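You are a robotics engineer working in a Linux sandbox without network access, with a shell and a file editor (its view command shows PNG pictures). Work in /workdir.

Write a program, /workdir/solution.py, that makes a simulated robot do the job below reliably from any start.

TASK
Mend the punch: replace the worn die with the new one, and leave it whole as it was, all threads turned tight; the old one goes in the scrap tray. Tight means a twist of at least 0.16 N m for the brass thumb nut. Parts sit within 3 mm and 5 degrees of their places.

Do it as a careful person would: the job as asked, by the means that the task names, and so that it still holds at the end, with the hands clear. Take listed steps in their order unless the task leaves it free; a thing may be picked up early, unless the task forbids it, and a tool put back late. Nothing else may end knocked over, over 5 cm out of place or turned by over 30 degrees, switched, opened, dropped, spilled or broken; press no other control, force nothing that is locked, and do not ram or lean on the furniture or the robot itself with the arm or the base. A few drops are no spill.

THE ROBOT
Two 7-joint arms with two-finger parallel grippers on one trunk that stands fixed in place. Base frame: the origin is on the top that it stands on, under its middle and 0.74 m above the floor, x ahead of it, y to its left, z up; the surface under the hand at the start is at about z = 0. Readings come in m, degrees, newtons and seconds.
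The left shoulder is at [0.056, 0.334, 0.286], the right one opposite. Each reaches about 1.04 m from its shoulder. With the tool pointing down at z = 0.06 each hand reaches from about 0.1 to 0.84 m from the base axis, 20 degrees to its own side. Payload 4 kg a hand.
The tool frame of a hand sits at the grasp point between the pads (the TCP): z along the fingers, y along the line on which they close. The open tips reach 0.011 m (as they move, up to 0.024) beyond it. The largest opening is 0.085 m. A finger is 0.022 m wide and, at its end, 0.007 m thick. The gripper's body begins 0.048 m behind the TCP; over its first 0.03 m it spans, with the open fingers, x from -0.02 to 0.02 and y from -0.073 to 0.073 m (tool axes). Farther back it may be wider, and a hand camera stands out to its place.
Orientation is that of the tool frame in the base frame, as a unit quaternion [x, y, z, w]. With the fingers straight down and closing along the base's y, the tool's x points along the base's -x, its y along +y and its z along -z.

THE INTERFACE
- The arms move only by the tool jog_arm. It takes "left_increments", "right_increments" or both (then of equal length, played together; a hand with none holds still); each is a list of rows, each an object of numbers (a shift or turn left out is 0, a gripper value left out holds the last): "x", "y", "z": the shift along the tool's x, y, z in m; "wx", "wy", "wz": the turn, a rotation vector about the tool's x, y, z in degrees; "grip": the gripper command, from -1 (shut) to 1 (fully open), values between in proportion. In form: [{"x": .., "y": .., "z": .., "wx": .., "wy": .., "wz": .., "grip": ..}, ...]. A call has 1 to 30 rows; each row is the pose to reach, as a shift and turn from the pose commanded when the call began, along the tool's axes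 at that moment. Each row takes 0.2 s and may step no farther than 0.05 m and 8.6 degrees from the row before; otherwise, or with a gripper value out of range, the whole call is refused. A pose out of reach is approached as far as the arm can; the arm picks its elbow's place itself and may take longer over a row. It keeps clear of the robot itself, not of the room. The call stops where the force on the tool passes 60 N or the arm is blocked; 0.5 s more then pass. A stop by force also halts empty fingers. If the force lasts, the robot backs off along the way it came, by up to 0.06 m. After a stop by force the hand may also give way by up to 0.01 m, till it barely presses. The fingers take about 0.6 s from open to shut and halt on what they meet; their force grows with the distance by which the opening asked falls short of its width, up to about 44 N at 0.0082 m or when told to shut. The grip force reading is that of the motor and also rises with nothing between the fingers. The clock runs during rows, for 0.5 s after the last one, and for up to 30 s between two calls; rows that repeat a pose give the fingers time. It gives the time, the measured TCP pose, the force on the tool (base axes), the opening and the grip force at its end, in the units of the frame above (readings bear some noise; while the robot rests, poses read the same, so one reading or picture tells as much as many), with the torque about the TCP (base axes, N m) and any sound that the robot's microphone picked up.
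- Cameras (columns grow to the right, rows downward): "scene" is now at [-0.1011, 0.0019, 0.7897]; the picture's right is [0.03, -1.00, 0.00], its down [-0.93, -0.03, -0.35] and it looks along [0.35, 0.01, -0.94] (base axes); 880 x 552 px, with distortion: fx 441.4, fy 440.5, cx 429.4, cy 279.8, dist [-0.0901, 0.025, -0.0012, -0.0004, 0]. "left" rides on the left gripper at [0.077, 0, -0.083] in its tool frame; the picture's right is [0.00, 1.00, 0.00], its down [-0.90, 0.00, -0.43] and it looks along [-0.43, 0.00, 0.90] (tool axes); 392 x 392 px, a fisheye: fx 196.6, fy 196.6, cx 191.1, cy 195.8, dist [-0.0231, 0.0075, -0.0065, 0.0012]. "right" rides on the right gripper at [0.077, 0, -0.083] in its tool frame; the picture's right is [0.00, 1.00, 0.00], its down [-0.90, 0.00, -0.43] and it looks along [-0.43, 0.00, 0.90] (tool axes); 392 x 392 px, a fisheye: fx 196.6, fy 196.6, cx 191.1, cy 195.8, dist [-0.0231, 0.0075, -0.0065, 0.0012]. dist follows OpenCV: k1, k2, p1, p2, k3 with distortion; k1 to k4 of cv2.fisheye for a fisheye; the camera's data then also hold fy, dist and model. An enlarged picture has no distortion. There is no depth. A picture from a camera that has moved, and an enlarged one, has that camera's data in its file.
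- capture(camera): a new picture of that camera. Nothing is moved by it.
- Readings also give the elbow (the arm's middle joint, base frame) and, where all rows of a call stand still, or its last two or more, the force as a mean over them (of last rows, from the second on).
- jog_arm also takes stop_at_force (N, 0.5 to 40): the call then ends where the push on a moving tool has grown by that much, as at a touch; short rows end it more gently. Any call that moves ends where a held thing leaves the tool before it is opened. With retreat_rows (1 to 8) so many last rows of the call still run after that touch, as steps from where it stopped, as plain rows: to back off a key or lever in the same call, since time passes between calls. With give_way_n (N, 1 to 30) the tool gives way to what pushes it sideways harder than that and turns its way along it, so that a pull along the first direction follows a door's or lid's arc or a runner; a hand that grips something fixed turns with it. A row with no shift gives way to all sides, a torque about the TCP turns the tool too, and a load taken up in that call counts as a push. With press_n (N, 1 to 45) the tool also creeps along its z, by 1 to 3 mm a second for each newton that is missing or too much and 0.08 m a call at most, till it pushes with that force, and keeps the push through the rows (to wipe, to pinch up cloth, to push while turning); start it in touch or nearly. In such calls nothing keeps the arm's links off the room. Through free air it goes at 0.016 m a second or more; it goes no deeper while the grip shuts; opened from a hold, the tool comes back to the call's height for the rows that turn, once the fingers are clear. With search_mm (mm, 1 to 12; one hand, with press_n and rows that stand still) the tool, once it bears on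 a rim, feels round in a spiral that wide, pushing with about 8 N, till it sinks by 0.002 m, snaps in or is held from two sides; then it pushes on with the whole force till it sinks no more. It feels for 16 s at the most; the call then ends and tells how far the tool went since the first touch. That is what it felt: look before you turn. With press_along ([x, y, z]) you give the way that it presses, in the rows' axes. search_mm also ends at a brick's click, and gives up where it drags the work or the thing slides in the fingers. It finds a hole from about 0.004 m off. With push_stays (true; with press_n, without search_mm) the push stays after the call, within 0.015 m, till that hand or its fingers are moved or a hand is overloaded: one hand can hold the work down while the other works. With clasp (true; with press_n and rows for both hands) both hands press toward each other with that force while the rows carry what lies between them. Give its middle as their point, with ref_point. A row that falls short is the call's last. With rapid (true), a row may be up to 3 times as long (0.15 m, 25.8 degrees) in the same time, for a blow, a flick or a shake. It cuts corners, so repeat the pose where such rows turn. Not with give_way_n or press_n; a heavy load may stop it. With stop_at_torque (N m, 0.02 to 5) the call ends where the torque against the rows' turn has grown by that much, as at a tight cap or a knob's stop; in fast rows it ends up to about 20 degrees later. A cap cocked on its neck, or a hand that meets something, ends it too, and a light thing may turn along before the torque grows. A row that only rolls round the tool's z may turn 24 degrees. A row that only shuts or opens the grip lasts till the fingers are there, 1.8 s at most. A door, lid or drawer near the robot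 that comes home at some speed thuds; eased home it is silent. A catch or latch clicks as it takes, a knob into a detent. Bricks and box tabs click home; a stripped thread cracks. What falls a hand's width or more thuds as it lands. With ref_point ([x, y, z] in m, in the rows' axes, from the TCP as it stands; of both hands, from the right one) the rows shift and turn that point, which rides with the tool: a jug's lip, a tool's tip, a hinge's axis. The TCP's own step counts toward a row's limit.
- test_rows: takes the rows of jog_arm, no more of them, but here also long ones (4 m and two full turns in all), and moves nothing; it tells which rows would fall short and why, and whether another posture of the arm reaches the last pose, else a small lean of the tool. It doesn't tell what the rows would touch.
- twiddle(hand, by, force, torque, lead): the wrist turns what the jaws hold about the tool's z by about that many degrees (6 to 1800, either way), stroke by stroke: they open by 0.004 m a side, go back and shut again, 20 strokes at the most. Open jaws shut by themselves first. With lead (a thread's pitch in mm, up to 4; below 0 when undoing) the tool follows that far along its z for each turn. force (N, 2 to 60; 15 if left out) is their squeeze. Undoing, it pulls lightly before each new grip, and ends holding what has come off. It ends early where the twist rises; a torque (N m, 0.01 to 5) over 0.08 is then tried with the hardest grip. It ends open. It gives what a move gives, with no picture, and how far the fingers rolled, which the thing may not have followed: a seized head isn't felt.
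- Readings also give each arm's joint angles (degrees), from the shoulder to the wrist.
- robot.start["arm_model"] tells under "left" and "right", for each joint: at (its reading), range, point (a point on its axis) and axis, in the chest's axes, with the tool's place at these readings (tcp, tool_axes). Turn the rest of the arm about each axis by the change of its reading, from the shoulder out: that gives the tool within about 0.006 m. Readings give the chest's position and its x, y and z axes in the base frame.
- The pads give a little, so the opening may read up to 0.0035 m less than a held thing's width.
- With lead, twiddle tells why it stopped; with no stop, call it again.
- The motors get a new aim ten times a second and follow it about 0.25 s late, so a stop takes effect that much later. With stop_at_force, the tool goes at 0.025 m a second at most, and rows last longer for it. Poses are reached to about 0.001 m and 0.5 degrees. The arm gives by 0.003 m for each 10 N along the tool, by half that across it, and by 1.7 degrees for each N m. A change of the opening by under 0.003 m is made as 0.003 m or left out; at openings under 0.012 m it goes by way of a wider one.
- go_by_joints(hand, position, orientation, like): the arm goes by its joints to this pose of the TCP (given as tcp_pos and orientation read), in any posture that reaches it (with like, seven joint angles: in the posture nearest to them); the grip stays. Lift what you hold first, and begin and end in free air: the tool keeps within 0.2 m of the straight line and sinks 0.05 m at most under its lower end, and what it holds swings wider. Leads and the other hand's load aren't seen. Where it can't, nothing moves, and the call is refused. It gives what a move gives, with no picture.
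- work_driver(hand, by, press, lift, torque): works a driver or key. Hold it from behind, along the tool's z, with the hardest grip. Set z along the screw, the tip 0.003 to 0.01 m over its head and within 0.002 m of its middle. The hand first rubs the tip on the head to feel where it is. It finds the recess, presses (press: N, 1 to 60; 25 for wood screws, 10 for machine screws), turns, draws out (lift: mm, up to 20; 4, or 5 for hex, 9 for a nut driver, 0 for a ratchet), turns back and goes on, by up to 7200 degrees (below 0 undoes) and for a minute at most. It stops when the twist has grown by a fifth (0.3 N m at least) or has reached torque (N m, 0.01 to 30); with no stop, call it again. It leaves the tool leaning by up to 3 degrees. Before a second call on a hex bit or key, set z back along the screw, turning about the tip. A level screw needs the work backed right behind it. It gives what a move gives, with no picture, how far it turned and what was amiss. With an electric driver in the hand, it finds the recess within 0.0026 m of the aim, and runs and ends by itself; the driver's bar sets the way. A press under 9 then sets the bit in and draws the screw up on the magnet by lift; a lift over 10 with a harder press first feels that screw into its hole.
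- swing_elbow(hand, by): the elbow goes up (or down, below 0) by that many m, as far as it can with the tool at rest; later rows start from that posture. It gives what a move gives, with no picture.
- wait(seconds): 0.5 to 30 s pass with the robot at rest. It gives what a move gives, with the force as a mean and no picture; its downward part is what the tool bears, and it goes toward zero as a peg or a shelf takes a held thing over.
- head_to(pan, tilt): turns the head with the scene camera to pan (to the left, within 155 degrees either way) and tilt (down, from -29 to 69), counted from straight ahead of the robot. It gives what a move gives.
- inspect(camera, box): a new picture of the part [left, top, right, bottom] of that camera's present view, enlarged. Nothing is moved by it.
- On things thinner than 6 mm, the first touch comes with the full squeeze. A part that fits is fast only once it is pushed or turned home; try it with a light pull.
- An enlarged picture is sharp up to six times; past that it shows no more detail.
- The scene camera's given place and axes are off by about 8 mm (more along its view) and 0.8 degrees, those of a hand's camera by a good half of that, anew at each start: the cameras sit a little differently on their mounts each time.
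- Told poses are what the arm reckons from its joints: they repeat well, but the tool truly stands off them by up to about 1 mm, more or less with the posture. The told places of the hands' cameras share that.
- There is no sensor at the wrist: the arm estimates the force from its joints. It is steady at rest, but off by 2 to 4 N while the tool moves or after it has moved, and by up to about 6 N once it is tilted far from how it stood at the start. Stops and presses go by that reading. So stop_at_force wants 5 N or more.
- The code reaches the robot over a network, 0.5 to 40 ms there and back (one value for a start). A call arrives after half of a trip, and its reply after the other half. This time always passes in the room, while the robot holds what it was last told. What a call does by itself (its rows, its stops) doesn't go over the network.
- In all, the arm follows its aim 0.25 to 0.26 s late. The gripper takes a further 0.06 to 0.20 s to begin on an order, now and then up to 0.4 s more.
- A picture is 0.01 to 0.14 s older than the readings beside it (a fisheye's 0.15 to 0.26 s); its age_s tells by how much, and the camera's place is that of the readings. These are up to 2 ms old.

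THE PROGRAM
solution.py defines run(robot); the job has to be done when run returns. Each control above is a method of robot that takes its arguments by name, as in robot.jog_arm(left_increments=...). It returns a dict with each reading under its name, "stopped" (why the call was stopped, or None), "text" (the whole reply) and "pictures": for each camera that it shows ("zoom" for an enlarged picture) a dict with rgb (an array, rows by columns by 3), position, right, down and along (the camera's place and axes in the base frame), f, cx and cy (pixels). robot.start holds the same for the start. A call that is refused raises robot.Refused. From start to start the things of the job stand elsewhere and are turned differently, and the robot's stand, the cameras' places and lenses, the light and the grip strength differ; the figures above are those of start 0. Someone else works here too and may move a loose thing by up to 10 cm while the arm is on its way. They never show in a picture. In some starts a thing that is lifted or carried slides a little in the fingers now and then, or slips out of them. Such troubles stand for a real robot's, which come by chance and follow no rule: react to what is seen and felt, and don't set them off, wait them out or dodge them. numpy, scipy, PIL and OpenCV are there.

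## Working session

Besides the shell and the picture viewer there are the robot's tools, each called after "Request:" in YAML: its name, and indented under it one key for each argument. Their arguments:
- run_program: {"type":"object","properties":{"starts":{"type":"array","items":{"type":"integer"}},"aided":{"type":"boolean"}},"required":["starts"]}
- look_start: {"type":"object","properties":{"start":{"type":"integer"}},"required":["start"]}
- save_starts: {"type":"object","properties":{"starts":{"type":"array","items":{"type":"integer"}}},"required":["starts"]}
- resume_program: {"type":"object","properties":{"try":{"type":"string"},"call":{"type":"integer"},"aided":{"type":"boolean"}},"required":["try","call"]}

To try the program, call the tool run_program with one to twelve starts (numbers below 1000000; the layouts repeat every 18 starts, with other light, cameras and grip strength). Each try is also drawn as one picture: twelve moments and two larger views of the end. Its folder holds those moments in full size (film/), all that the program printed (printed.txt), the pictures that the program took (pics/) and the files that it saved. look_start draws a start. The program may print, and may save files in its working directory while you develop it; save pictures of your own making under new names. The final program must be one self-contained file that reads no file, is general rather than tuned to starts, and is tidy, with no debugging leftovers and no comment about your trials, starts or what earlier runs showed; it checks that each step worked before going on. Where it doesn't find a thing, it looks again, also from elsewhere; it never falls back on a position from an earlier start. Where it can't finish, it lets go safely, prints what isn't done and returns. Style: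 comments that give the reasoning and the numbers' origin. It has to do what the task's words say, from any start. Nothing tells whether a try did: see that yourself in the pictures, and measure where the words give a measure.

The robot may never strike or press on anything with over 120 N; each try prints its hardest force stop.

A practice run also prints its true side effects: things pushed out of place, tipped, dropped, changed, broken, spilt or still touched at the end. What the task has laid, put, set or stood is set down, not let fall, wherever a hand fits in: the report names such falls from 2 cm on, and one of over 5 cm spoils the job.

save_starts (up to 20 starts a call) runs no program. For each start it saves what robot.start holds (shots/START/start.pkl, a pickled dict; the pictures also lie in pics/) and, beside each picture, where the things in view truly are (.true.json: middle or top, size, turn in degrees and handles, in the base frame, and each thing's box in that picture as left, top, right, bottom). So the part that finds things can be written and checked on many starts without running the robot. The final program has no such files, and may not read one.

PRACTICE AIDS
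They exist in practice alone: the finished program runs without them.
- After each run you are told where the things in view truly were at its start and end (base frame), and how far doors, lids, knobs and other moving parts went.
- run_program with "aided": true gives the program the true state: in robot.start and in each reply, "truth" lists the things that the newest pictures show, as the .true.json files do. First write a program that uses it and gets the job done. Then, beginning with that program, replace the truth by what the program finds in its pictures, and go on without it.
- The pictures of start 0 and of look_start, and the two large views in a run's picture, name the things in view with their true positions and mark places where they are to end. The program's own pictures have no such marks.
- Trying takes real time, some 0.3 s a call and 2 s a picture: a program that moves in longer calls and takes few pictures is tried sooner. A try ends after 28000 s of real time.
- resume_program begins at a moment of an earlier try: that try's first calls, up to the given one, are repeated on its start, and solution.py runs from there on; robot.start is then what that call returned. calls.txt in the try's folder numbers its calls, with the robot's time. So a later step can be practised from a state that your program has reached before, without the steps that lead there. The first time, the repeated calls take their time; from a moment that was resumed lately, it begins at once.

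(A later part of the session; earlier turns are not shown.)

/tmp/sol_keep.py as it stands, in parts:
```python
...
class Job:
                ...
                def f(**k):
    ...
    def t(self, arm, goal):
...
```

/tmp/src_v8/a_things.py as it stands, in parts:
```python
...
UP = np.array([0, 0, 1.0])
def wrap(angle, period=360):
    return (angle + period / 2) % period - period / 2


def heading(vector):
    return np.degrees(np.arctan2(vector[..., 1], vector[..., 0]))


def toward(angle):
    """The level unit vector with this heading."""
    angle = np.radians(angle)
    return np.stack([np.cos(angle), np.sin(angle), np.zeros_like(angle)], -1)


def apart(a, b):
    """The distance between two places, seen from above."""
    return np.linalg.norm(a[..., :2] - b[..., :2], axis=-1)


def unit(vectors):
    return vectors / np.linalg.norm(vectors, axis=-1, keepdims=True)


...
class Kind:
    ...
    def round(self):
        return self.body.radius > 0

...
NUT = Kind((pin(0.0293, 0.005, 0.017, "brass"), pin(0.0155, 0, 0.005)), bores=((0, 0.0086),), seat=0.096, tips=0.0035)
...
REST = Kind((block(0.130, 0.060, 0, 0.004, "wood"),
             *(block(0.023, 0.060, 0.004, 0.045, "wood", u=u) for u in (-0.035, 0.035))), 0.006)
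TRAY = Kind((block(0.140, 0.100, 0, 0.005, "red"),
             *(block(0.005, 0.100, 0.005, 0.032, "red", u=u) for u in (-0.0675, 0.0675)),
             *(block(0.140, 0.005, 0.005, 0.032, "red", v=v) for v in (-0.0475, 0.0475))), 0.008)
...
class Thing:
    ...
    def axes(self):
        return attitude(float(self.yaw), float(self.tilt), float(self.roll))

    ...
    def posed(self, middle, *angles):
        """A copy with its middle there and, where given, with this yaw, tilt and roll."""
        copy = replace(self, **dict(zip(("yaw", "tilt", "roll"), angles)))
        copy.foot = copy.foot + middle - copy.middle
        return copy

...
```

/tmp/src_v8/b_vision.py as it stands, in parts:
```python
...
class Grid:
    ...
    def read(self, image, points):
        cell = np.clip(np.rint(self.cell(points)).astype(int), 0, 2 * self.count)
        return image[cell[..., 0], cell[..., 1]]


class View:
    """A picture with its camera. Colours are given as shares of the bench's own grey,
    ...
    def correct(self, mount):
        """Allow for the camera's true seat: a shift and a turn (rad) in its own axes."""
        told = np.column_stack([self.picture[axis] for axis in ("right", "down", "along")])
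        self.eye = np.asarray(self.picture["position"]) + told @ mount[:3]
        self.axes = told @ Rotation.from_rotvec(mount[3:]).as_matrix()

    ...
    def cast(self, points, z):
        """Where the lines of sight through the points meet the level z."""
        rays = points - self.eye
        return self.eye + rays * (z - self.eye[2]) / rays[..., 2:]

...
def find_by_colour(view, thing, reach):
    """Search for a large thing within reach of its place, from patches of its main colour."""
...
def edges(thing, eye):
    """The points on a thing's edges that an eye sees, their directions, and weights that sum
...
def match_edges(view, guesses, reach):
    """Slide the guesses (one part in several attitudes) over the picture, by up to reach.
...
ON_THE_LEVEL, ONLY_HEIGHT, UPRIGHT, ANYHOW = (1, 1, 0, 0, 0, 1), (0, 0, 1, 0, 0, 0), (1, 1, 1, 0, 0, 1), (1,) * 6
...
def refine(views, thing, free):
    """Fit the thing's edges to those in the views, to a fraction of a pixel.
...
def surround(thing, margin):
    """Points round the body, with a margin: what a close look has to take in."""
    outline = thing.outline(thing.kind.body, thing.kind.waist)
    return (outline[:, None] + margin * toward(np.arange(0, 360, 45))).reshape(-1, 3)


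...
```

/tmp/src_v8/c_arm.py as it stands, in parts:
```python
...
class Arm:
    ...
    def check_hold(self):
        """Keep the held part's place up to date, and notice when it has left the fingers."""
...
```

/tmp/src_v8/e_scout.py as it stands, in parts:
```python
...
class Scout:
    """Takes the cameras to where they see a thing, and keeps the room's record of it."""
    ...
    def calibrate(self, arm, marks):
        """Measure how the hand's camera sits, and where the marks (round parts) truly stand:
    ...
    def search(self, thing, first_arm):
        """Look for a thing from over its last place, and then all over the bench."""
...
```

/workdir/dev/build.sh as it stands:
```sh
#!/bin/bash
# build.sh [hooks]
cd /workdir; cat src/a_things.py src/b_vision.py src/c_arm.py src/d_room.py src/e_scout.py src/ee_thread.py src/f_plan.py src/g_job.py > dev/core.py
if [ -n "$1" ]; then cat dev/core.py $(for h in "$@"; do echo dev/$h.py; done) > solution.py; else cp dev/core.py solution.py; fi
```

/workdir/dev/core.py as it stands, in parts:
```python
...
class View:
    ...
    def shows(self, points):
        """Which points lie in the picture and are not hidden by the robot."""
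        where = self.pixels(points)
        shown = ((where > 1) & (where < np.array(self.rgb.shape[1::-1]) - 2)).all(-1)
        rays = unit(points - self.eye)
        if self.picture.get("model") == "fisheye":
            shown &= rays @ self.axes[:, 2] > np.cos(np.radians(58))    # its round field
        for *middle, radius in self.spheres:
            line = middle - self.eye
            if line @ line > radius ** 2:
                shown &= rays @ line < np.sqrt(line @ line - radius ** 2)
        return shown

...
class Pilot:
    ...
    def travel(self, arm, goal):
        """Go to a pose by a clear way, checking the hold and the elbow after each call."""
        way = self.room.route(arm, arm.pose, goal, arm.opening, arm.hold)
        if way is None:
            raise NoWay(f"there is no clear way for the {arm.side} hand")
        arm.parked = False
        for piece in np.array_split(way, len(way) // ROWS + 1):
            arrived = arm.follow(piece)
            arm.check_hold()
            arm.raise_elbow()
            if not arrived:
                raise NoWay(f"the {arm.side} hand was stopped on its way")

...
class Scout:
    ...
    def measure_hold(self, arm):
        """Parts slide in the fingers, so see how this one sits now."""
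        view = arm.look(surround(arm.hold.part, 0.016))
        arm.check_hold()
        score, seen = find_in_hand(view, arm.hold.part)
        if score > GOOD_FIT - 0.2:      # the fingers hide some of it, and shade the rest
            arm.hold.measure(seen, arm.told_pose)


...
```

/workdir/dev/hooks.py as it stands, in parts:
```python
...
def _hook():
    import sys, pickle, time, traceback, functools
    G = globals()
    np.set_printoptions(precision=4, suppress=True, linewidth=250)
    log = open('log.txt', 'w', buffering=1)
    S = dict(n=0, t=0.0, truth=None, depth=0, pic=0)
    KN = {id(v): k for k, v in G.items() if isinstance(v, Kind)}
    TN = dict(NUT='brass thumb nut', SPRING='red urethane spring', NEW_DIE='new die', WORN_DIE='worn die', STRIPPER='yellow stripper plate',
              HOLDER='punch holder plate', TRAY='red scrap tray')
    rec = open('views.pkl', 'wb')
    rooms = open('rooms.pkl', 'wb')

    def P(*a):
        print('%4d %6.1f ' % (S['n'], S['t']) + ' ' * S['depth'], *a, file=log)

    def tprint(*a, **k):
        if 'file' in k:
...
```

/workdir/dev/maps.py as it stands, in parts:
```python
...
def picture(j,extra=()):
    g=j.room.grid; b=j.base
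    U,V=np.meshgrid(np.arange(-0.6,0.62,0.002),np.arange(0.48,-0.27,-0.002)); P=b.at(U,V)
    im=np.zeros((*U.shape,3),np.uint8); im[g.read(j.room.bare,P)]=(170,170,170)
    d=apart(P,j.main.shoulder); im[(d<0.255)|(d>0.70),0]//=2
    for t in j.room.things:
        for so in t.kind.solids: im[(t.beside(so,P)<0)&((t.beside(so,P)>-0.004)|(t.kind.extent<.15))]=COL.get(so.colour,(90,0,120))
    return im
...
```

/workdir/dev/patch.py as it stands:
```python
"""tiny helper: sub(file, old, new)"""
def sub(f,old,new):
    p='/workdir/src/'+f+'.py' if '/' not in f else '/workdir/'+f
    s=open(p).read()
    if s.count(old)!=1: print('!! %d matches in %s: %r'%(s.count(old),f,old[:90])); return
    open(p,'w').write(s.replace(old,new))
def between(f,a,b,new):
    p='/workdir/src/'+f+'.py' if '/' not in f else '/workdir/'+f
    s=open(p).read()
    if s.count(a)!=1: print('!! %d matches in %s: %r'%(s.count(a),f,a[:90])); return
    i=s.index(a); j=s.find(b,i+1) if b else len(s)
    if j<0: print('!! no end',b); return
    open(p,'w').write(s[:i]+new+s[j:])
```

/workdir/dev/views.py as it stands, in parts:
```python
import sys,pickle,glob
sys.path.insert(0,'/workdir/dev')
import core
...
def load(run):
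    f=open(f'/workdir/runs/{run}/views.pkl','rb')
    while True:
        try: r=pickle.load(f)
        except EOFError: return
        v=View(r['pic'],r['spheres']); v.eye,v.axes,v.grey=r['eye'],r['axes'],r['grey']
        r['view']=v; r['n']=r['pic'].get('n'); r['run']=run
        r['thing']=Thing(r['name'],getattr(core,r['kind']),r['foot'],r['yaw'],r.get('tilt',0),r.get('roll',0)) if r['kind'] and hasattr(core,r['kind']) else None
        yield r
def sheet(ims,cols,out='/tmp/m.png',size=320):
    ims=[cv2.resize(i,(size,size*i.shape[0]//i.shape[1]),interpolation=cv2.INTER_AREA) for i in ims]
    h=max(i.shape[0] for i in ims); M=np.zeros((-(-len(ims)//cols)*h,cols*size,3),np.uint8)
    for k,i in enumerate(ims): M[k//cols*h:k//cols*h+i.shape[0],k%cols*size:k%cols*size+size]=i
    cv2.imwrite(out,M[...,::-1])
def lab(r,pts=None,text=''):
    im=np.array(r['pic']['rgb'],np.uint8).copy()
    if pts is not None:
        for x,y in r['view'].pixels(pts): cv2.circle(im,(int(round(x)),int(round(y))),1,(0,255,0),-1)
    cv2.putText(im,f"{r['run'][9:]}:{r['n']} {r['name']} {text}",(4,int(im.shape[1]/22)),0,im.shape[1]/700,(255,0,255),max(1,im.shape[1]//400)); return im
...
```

View /tmp/m.png

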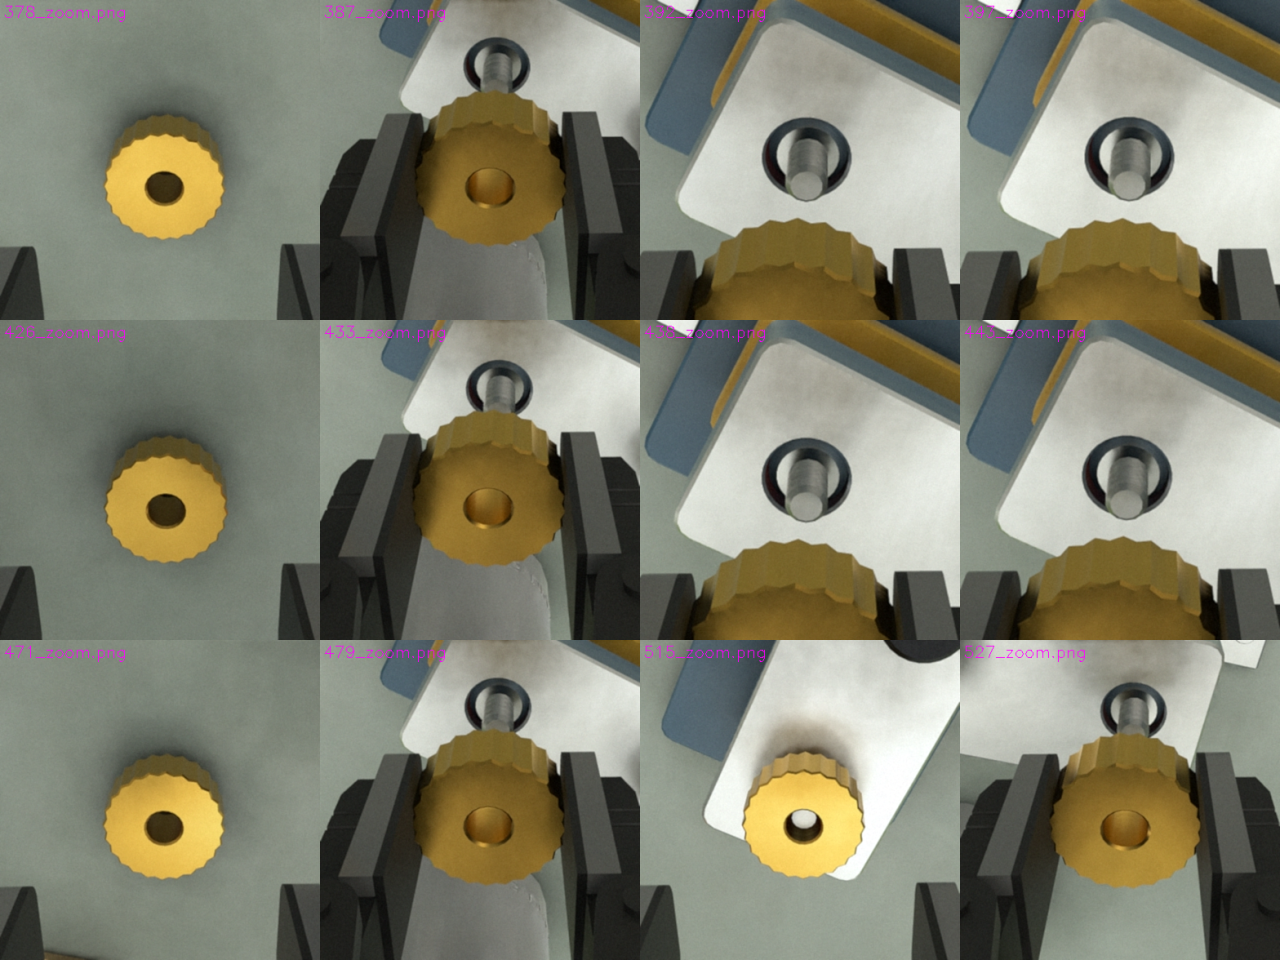

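```bash
cd /workdir && export OMP_NUM_THREADS=1 && cat > /tmp/r4.py <<'E'
import sys; sys.path.insert(0,'/workdir/dev')
from views import *
import json
def pv(f):
    p=json.load(open(f.replace('.png','.json'))); p['rgb']=cv2.imread(f)[...,::-1].copy(); return View(p,())
g=np.median(cv2.imread('runs/027_start131/pics/378_zoom.png')[...,::-1].reshape(-1,3),0); print(g)
ims=[]
for n in (387,392,433,479,527):
    v=pv(f'runs/027_start131/pics/{n}_zoom.png'); v.grey=(g*1.08).astype(np.float32)
    print(n,{k:x for k,x in v.picture.items() if k!='rgb'})
    z=v.eye[2]-0.083-0.0271+0.011
    mid=v.cast(v.eye+v.axes[:,2],z); t=Thing('nut',NUT,mid-0.011*UP)
    if n==392: continue
    away=toward(heading(t.middle-v.eye))
    for by in (0,-.004,.004,.008,.012):
        s,q=refine([v],t.posed(t.middle-by*UP),ONLY_HEIGHT); print('  H',by,round(s,2),(1000*(q.foot-t.foot)).round(1))
    for by in (-.003,.003):
        s,q=refine([v],t.posed(t.middle+by*away),ON_THE_LEVEL); print('  L',by,round(s,2),(1000*(q.foot-t.foot)).round(1))
E
python3 /tmp/r4.py; sed -n 335,362p runs/027_start131/calls.txt | tr '\n' ';'
```

```text
[132. 141. 126.]
387 {'position': [0.2061, -0.1307, 0.2384], 'right': [0.8668, -0.4986, 0.0009], 'down': [-0.45, -0.7816, 0.4321], 'along': [-0.2147, -0.3749, -0.9019], 'f': 737.6, 'cx': 254.1, 'cy': 49.7, 'age_s': 0.22}
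  H 0 0.28 [0.  0.  1.5]
  H -0.004 0.28 [0.  0.  1.5]
  H 0.004 0.24 [ 0.   0.  -2.1]
  H 0.008 0.23 [  0.    0.  -12.6]
  H 0.012 0.23 [  0.    0.  -12.7]
  L -0.003 0.3 [2.6 5.9 0. ]
  L 0.003 0.31 [ 0.7 -1.   0. ]
392 {'position': [0.2057, -0.1309, 0.25], 'right': [0.864, -0.5035, -0.0011], 'down': [-0.4543, -0.7804, 0.4297], 'along': [-0.2171, -0.3707, -0.903], 'f': 1052.0, 'cx': 249.8, 'cy': 180.3, 'age_s': 0.2}
433 {'position': [0.2063, -0.1302, 0.238], 'right': [0.8641, -0.5034, -0.0025], 'down': [-0.4535, -0.7806, 0.4301], 'along': [-0.2185, -0.3705, -0.9027], 'f': 738.6, 'cx': 252.0, 'cy': 49.8, 'age_s': 0.218}
  H 0 0.34 [0.  0.  1.3]
  H -0.004 0.34 [0.  0.  1.3]
  H 0.004 0.26 [  0.    0.  -11.2]
  H 0.008 0.29 [  0.    0.  -11.4]
  H 0.012 0.28 [  0.    0.  -11.5]
  L -0.003 0.3 [3.  5.2 0. ]
  L 0.003 0.45 [-3.8  0.7  0. ]
479 {'position': [0.2057, -0.1311, 0.2391], 'right': [0.8651, -0.5016, -0.0017], 'down': [-0.4529, -0.7826, 0.4272], 'along': [-0.2156, -0.3688, -0.9042], 'f': 738.6, 'cx': 252.0, 'cy': 49.8, 'age_s': 0.195}
  H 0 0.26 [ 0.   0.  -0.2]
  H -0.004 0.26 [0.  0.  0.7]
  H 0.004 0.23 [  0.    0.  -11.6]
  H 0.008 0.27 [  0.    0.  -12.5]
  H 0.012 0.26 [  0.    0.  -12.5]
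  L -0.003 0.33 [3.5 4.9 0. ]
  L 0.003 0.47 [-3.8  1.2  0. ]
527 {'position': [0.2818, -0.2417, 0.238], 'right': [0.7046, -0.7096, 0.0037], 'down': [-0.6415, -0.6347, 0.4308], 'along': [-0.3033, -0.3059, -0.9025], 'f': 731.1, 'cx': 247.3, 'cy': 51.3, 'age_s': 0.194}
  H 0 0.33 [0.  0.  3.3]
  H -0.004 0.33 [0.  0.  3.2]
  H 0.004 0.33 [  0.    0.  -11.5]
  H 0.008 0.35 [  0.    0.  -11.3]
  H 0.012 0.36 [  0.    0.  -11.4]
  L -0.003 0.41 [3.9 4.5 0. ]
  L 0.003 0.34 [-0.1 -2.   0. ]
335 588.5 s jog_arm;336 590.2 s jog_arm;337 591.3 s jog_arm;338 592.8 s jog_arm;339 598.7 s jog_arm;340 600.2 s swing_elbow;341 601.2 s wait;342 601.2 s inspect;343 602.0 s jog_arm;344 604.4 s jog_arm;345 605.9 s jog_arm;346 606.9 s wait;347 607.0 s inspect;348 607.7 s jog_arm;349 610.2 s jog_arm;350 611.7 s jog_arm;351 612.7 s wait;352 612.7 s inspect;353 613.5 s jog_arm;354 615.9 s jog_arm;355 617.4 s jog_arm;356 619.4 s test_rows;357 624.9 s jog_arm;358 628.4 s jog_arm;359 629.5 s jog_arm;360 630.6 s jog_arm;361 630.7 s test_rows;362 635.3 s jog_arm;
```

```bash
cd /workdir && export OMP_NUM_THREADS=1 && sed -i 's|mid=v.cast(v.eye+v.axes\[:,2\],z)|p=v.picture; c=len(v.rgb)/2+2; mid=v.cast(v.eye+v.axes@[(c-p["cx"])/p["f"],(c-p["cy"])/p["f"],1],z); print(v.rgb.shape,mid)|' /tmp/r4.py && python3 /tmp/r4.py | grep -v position
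```

```text
[132. 141. 126.]
(392, 392, 3) [ 0.161  -0.1908  0.1393]
  H 0 0.47 [0.  0.  1.4]
  H -0.004 0.47 [0.  0.  1.4]
  H 0.004 0.44 [0.  0.  1.4]
  H 0.008 0.39 [ 0.   0.  -9.4]
  H 0.012 0.34 [ 0.   0.  -9.4]
  L -0.003 0.46 [0.6 2.9 0. ]
  L 0.003 0.93 [ 0.8 -2.4  0. ]
(392, 392, 3) [ 0.1761 -0.1706  0.1509]
(392, 392, 3) [ 0.1611 -0.1897  0.1389]
  H 0 0.45 [0.  0.  1.8]
  H -0.004 0.45 [0.  0.  1.8]
  H 0.004 0.47 [0.  0.  1.7]
  H 0.008 0.34 [ 0.   0.  -9.3]
  H 0.012 0.33 [ 0.   0.  -9.9]
  L -0.003 0.37 [2.2 4.7 0. ]
  L 0.003 0.92 [ 0.5 -2.1  0. ]
(392, 392, 3) [ 0.1609 -0.1903  0.14  ]
  H 0 0.54 [0.  0.  1.2]
  H -0.004 0.53 [0.  0.  1.2]
  H 0.004 0.54 [0.  0.  1.2]
  H 0.008 0.3 [  0.    0.  -10.5]
  H 0.012 0.32 [  0.    0.  -10.6]
  L -0.003 0.92 [ 0.6 -1.8  0. ]
  L 0.003 0.91 [ 0.6 -1.8  0. ]
(392, 392, 3) [ 0.2236 -0.2885  0.1389]
  H 0 0.63 [0.  0.  2.4]
  H -0.004 0.62 [0.  0.  2.5]
  H 0.004 0.37 [ 0.   0.  -2.8]
  H 0.008 0.35 [ 0.   0.  -8.6]
  H 0.012 0.35 [ 0.   0.  -8.6]
  L -0.003 0.4 [5.2 1.7 0. ]
  L 0.003 0.91 [-0.9 -2.3  0. ]
```

```bash
cd /workdir && export OMP_NUM_THREADS=1 && ls runs/027_start131/pics | grep png | tr '\n' ' '; cat > /tmp/r5.py <<'E'
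import sys; sys.path.insert(0,'/workdir/dev')
from views import *
import json
def pv(f):
    p=json.load(open(f.replace('.png','.json'))); p['rgb']=cv2.imread(f)[...,::-1].copy(); return View(p,())
def calib(run,nuts):
    fs=sorted(glob.glob(f'/workdir/runs/{run}/pics/*_zoom.png'))
    it=iter(fs[:5])
    g=np.median(cv2.imread(fs[5])[...,::-1].reshape(-1,3),0).astype(np.float32)
    class A:
        side='x'; mount=None
        def look(s,p): v=pv(next(it)); v.grey=g; return v
    class P:
        rig=room=None
        def go_and_see(s,*a): pass
    ls=core.least_squares
    def spy(f,*a,**k):
        r=ls(f,*a,**k); spy.r=f(r.x); return r
    core.least_squares=spy
    a=A(); m=[Thing('nut',NUT,np.r_[n,0.096]) for n in nuts]; Scout(P()).calibrate(a,m); core.least_squares=ls
    print(run,a.mount,[x.foot for x in m]); print(spy.r.round(1))
    return a.mount,g
for run in ('025_start113','027_start131'):
    mount,g=calib(run,[(0.169,-0.197),(0.229,-0.297)])
ims=[]
for n in (387,433,479,527):
    v=pv(f'/workdir/runs/{run}/pics/{n}_zoom.png'); v.grey=g
    y=v.axes[:,0]; c,s=0.902,0.431
    T=v.axes@np.linalg.inv(np.array([[0,1,0],[-c,0,-s],[-s,0,c]]).T); tcp=v.eye-T@[0.077,0,-0.083]
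    v.correct(mount)
    t=Thing('nut',NUT,tcp+T@[0,0,0.0271]); print(n,t.foot)
    away=toward(heading(t.middle-v.eye))
    for by in (0,-.004,.004,.008,.012):
        s,q=refine([v],t.posed(t.middle-by*UP),ONLY_HEIGHT); print('  H',by,round(s,2),(1000*(q.foot-t.foot)@T).round(1))
    for by in (-.003,0,.003):
        s,q=refine([v],t.posed(t.middle+by*away),ON_THE_LEVEL); print('  L',by,round(s,2),(1000*(q.foot-t.foot)@T).round(1))
    ims.append(lab(dict(pic=v.picture,view=v,run=run,n=n,name=''),edges(t,v.eye)[0]))
sheet(ims,4)
E
python3 /tmp/r5.py
```

```text
000_left.png 000_right.png 000_scene.png 009_scene.png 013_left.png 018_zoom.png 023_zoom.png 028_zoom.png 033_zoom.png 037_zoom.png 042_left.png 045_zoom.png 050_zoom.png 055_zoom.png 060_left.png 066_zoom.png 112_zoom.png 118_zoom.png 164_zoom.png 169_zoom.png 180_zoom.png 185_zoom.png 196_zoom.png 201_zoom.png 212_zoom.png 217_zoom.png 228_zoom.png 234_zoom.png 242_left.png 247_left.png 254_zoom.png 259_zoom.png 266_zoom.png 271_zoom.png 278_zoom.png 283_zoom.png 290_zoom.png 297_zoom.png 302_zoom.png 309_zoom.png 316_zoom.png 321_zoom.png 325_left.png 327_zoom.png 331_zoom.png 335_zoom.png 341_zoom.png 348_zoom.png 354_zoom.png 359_zoom.png 367_zoom.png 373_zoom.png 378_zoom.png 387_zoom.png 392_zoom.png 397_zoom.png 410_left.png 412_zoom.png 416_zoom.png 420_zoom.png 426_zoom.png 433_zoom.png 438_zoom.png 443_zoom.png 456_left.png 458_zoom.png 462_zoom.png 466_zoom.png 471_zoom.png 479_zoom.png 515_zoom.png 520_zoom.png 527_zoom.png 560_zoom.png 025_start113 [ 0.0021  0.0003 -0.0022 -0.0089  0.0003  0.002 ] [array([ 0.1691, -0.1969,  0.096 ]), array([ 0.2285, -0.2973,  0.096 ])]
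[ 0.2  0.   0.1 -0.7 -0.2  1.4 -0.4  0.5  0.4 -0.4  0.9  0.6 -0.2 -0.5 -0.6 -0.1 -0.1 -0.4 -0.  -0.2  0.7  0.1 -0.7 -1.5  0.1  0.3 -0.  -0.  -0.1]
027_start131 [0.0059 0.0007 0.     0.0022 0.0148 0.0035] [array([ 0.1677, -0.1968,  0.096 ]), array([ 0.2285, -0.2963,  0.096 ])]
[ 0.3 -2.  -0.4 -0.1  0.1  1.7  0.9 -0.1  0.3 -0.1 -0.1  0.3  0.1  0.6  0.1  1.  -0.4 -1.1 -0.9 -0.3  2.   0.2  0.   0.4  2.5  0.6 -0.   0.   0.1]
387 [ 0.1677 -0.1976  0.1283]
  H 0 0.89 [ 0.  -0.   0.7]
  H -0.004 0.89 [ 0.  -0.   0.7]
  H 0.004 0.89 [ 0.  -0.   0.7]
  H 0.008 0.57 [ 0.  -0.  12.7]
  H 0.012 0.57 [ 0.  -0.  12.7]
  L -0.003 0.98 [ 0.5  0.3 -0. ]
  L 0 0.98 [ 0.5  0.3 -0. ]
  L 0.003 0.97 [ 0.5  0.3 -0. ]
433 [ 0.1673 -0.1965  0.1278]
  H 0 0.82 [-0.   0.   0.7]
  H -0.004 0.83 [-0.   0.   0.7]
  H 0.004 0.83 [-0.   0.   0.8]
  H 0.008 0.51 [-0.   0.  12.7]
  H 0.012 0.51 [-0.   0.  12.7]
  L -0.003 0.94 [ 0.6  0.3 -0. ]
  L 0 0.94 [ 0.6  0.3 -0. ]
  L 0.003 0.95 [ 0.6  0.3 -0. ]
479 [ 0.1671 -0.1972  0.1286]
  H 0 0.89 [-0.   0.   1.2]
  H -0.004 0.89 [-0.   0.   1.1]
  H 0.004 0.89 [-0.   0.   1.2]
  H 0.008 0.49 [-0.1  0.  13.1]
  H 0.012 0.49 [-0.1  0.  13.1]
  L -0.003 0.92 [0.8 0.2 0. ]
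  L 0 0.92 [0.8 0.2 0. ]
  L 0.003 0.92 [0.8 0.2 0. ]
527 [ 0.2275 -0.2962  0.1278]
  H 0 0.84 [-0. -0.  0.]
  H -0.004 0.84 [-0. -0.  0.]
  H 0.004 0.84 [-0. -0.  0.]
  H 0.008 0.42 [-0.  -0.  12.1]
  H 0.012 0.44 [-0.  -0.  12.1]
  L -0.003 0.94 [-0.   0.3  0. ]
  L 0 0.93 [-0.   0.3  0. ]
  L 0.003 0.93 [-0.   0.3  0. ]
```

View /tmp/m.png

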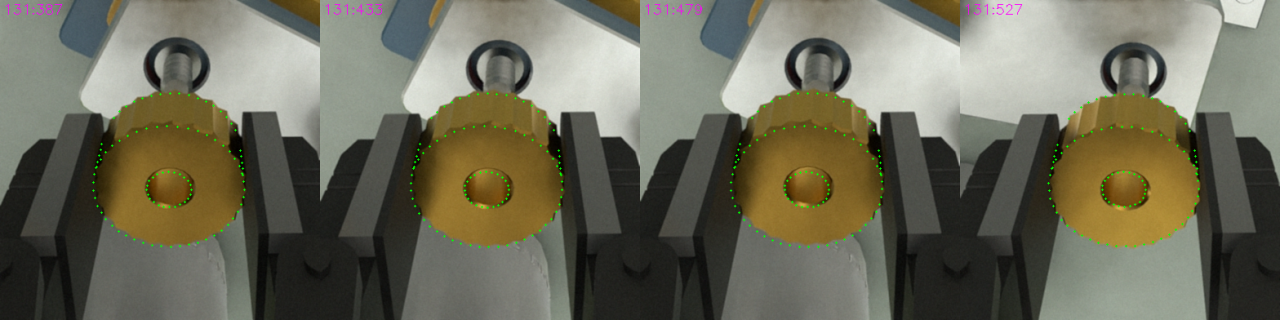

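```bash
cd /workdir && export OMP_NUM_THREADS=1 && sed -i 's|    v.correct(mount)$|    v.correct(mount); v.spheres=np.linspace((0.056,-0.334,0,0.056),(0.056,-0.334,0.286,0.056),10); hb=hand_balls(0.0295); v.spheres=np.vstack([v.spheres,np.c_[tcp+hb[:,:3]@T.T,hb[:,3]]])|' /tmp/r5.py && python3 /tmp/r5.py | tail -36 | grep -v -e "H 0.004" -e "H -0.004" -e "H 0.008" -e "L -0" -e "L 0 " | tr '\n' ' '
cat > /tmp/p.py <<'E'
import sys; sys.path.insert(0,'/workdir/dev')
from patch import *
sub('b_vision','''        rays = unit(points - self.eye)
        if self.picture''','''        rays, depths = unit(points - self.eye), np.linalg.norm(points - self.eye, axis=-1)
        if self.picture''')
sub('b_vision','''            if line @ line > radius ** 2:
                shown &= rays @ line < np.sqrt(line @ line - radius ** 2)
''','''            if (distance := np.linalg.norm(line)) > radius:     # a point shows beside a ball, or before it
                shown &= (rays @ line < np.sqrt(distance ** 2 - radius ** 2)) | (depths < distance - radius)
''')
sub('e_scout','''        view = arm.look(surround(arm.hold.part, 0.016))
        arm.check_hold()
''','''        arm.check_hold()
        view = arm.look(surround(arm.hold.part, 0.016))
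        arm.check_hold()
''')
E
python3 /tmp/p.py; dev/build.sh; echo; echo AFTER; python3 /tmp/r5.py | tail -36 | grep -v -e "H 0.004" -e "H -0.004" -e "H 0.008" -e "L -0" -e "L 0 " | tr '\n' ' '
```

```text
387 [ 0.1677 -0.1976  0.1283]   H 0 0.59 [ 0.  -0.   0.9]   H 0.012 0.55 [ 0.  -0.  12.7]   L 0.003 0.62 [ 0.5  0.3 -0. ] 433 [ 0.1673 -0.1965  0.1278]   H 0 0.54 [-0.   0.   0.9]   H 0.012 0.48 [-0.   0.  12.6]   L 0.003 0.62 [ 0.6  0.3 -0. ] 479 [ 0.1671 -0.1972  0.1286]   H 0 0.6 [-0.   0.   1.4]   H 0.012 0.52 [-0.1  0.  13. ]   L 0.003 0.62 [0.8 0.3 0. ] 527 [ 0.2275 -0.2962  0.1278]   H 0 0.84 [ 0.  0. -0.]   H 0.012 0.41 [-0. -0. 12.]   L 0.003 0.89 [-0.   0.3  0. ] 
AFTER
387 [ 0.1677 -0.1976  0.1283]   H 0 0.86 [ 0.  -0.   0.7]   H 0.012 0.55 [ 0.  -0.  12.7]   L 0.003 0.92 [ 0.5  0.4 -0. ] 433 [ 0.1673 -0.1965  0.1278]   H 0 0.79 [-0.   0.   0.7]   H 0.012 0.49 [-0.   0.  12.7]   L 0.003 0.99 [ 0.6  0.4 -0. ] 479 [ 0.1671 -0.1972  0.1286]   H 0 0.88 [-0.   0.   1.1]   H 0.012 0.49 [-0.1  0.  13. ]   L 0.003 0.98 [0.8 0.3 0. ] 527 [ 0.2275 -0.2962  0.1278]   H 0 0.85 [ 0.  0. -0.]   H 0.012 0.41 [-0. -0. 12.]   L 0.003 0.92 [-0.   0.3  0. ] 
```

```bash
cd /workdir && export OMP_NUM_THREADS=1 && cat > /tmp/r6.py <<'E'
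import sys; sys.path.insert(0,'/workdir/dev')
from views import *
import re,ast,collections
def judge(v,t):
    m=match_edges(v,[replace(t,yaw=t.yaw+a) for a in range(-12,13,2)],0.015)
    return m[0] if m else (0,t)
R=collections.defaultdict(list); bad=[]
for f in sorted(glob.glob('/workdir/runs/0*/views.pkl')):
    run=f.split('/')[-2]
    if run<'016': continue
    m=re.search(r"\('rest', (\[[^\]]*\])",open(f.replace('views.pkl','log.txt')).read())
    if not m: continue
    rest=np.array(ast.literal_eval(m.group(1))); done=set()
    for r in load(run):
        if r['pic'].get('model')!='fisheye' or r['n'] in done: continue
        done.add(r['n']); v=r['view']; pt=v.eye*(1,1,0); r['name']=''
        tr=[x for x in r['pic'].get('truth') or () if x.get('name')=='red scrap tray' and 'centre' in x]
        s,t=find_by_colour(v,Thing('tray',TRAY,pt,-90),0.25)
        if s>0:
            e,q=judge(v,t)
            if tr and apart(np.array(tr[0]['centre']),t.foot)<0.05:
                c=np.array(tr[0]['centre']); near=apart(t.foot,pt)<.11
                R['tray true',near].append((s,e,1000*apart(c,t.foot),1000*apart(c,q.foot),abs(wrap(q.yaw-tr[0]['yaw'],90))))
                if near and e<0.65: bad.append(lab(r,edges(q,v.eye)[0][::3],'%.2f %.2f'%(s,e)))
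            else: R['tray ?',0].append((s,e))
        rgb=v.rgb.copy(); g=v.grey.copy()
        for level in (None,240):
            k=1 if level is None else level/g.max()
            v.rgb=np.minimum(rgb*k,255).astype(np.float32); v.grey=g*k
            s,t=find_by_colour(v,Thing('rest',REST,pt,-90),0.25)
            if s>-0.2:
                e,q=judge(v,t)
                if apart(t.foot,rest)>0.06: R['rest false',level,r['n']<75].append((s,e))
                elif r['n']<75: R['rest true',level,apart(t.foot,pt)<.05].append((s,e,1000*apart(rest,q.foot)))
for k,v in sorted(R.items(),key=str):
    print(k,len(v)); print(np.percentile(np.array(v),[0,5,50,95,100],axis=0).T.round(2))
if bad: sheet(bad[:8],4)
print(len(bad))
E
time python3 /tmp/r6.py
```

```text
('rest false', 240, False) 375
[[-0.19 -0.11  0.02  0.41  1.  ]
 [ 0.    0.    0.    0.45  0.57]]
('rest false', 240, True) 49
[[-0.18 -0.09  0.03  0.99  1.  ]
 [ 0.    0.    0.    0.23  0.32]]
('rest false', None, False) 310
[[-0.2  -0.09  0.01  0.2   0.58]
 [ 0.    0.    0.    0.32  0.56]]
('rest false', None, True) 42
[[-0.12 -0.08  0.    0.16  0.27]
 [ 0.    0.    0.    0.19  0.23]]
('rest true', 240, np.False_) 37
[[ 0.    0.08  0.34  0.71  0.73]
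 [ 0.    0.    0.67  0.8   0.83]
 [ 0.91  1.02  2.59 14.47 57.54]]
('rest true', 240, np.True_) 59
[[ 0.04  0.08  0.5   0.84  0.85]
 [ 0.    0.66  0.74  0.78  0.8 ]
 [ 0.24  0.45  1.16  2.64 37.2 ]]
('rest true', None, np.False_) 40
[[ 0.    0.08  0.53  0.74  0.78]
 [ 0.    0.    0.71  0.83  0.85]
 [ 0.59  0.68  2.59  8.76 57.54]]
('rest true', None, np.True_) 64
[[0.58 0.77 0.82 0.85 0.86]
 [0.74 0.75 0.78 0.81 0.83]
 [0.24 0.48 1.25 2.54 3.11]]
('tray ?', 0) 64
[[0.   0.   0.68 1.   1.  ]
 [0.   0.   0.31 0.77 0.86]]
('tray true', np.False_) 477
[[ 0.03  0.11  0.72  0.85  1.  ]
 [ 0.    0.21  0.59  0.75  0.79]
 [ 0.31  1.1   3.4   8.23 44.61]
 [ 0.3   0.94  3.6  10.18 44.61]
 [ 0.    0.    1.    5.   27.  ]]
('tray true', np.True_) 108
[[0.4  0.5  0.87 0.9  0.91]
 [0.56 0.67 0.82 0.86 0.89]
 [0.31 0.55 1.57 3.35 4.77]
 [0.14 0.41 1.22 2.91 3.61]
 [0.   0.   1.   1.   2.  ]]
5
real	5m24.555s
user	5m20.837s
sys	0m1.202s
```

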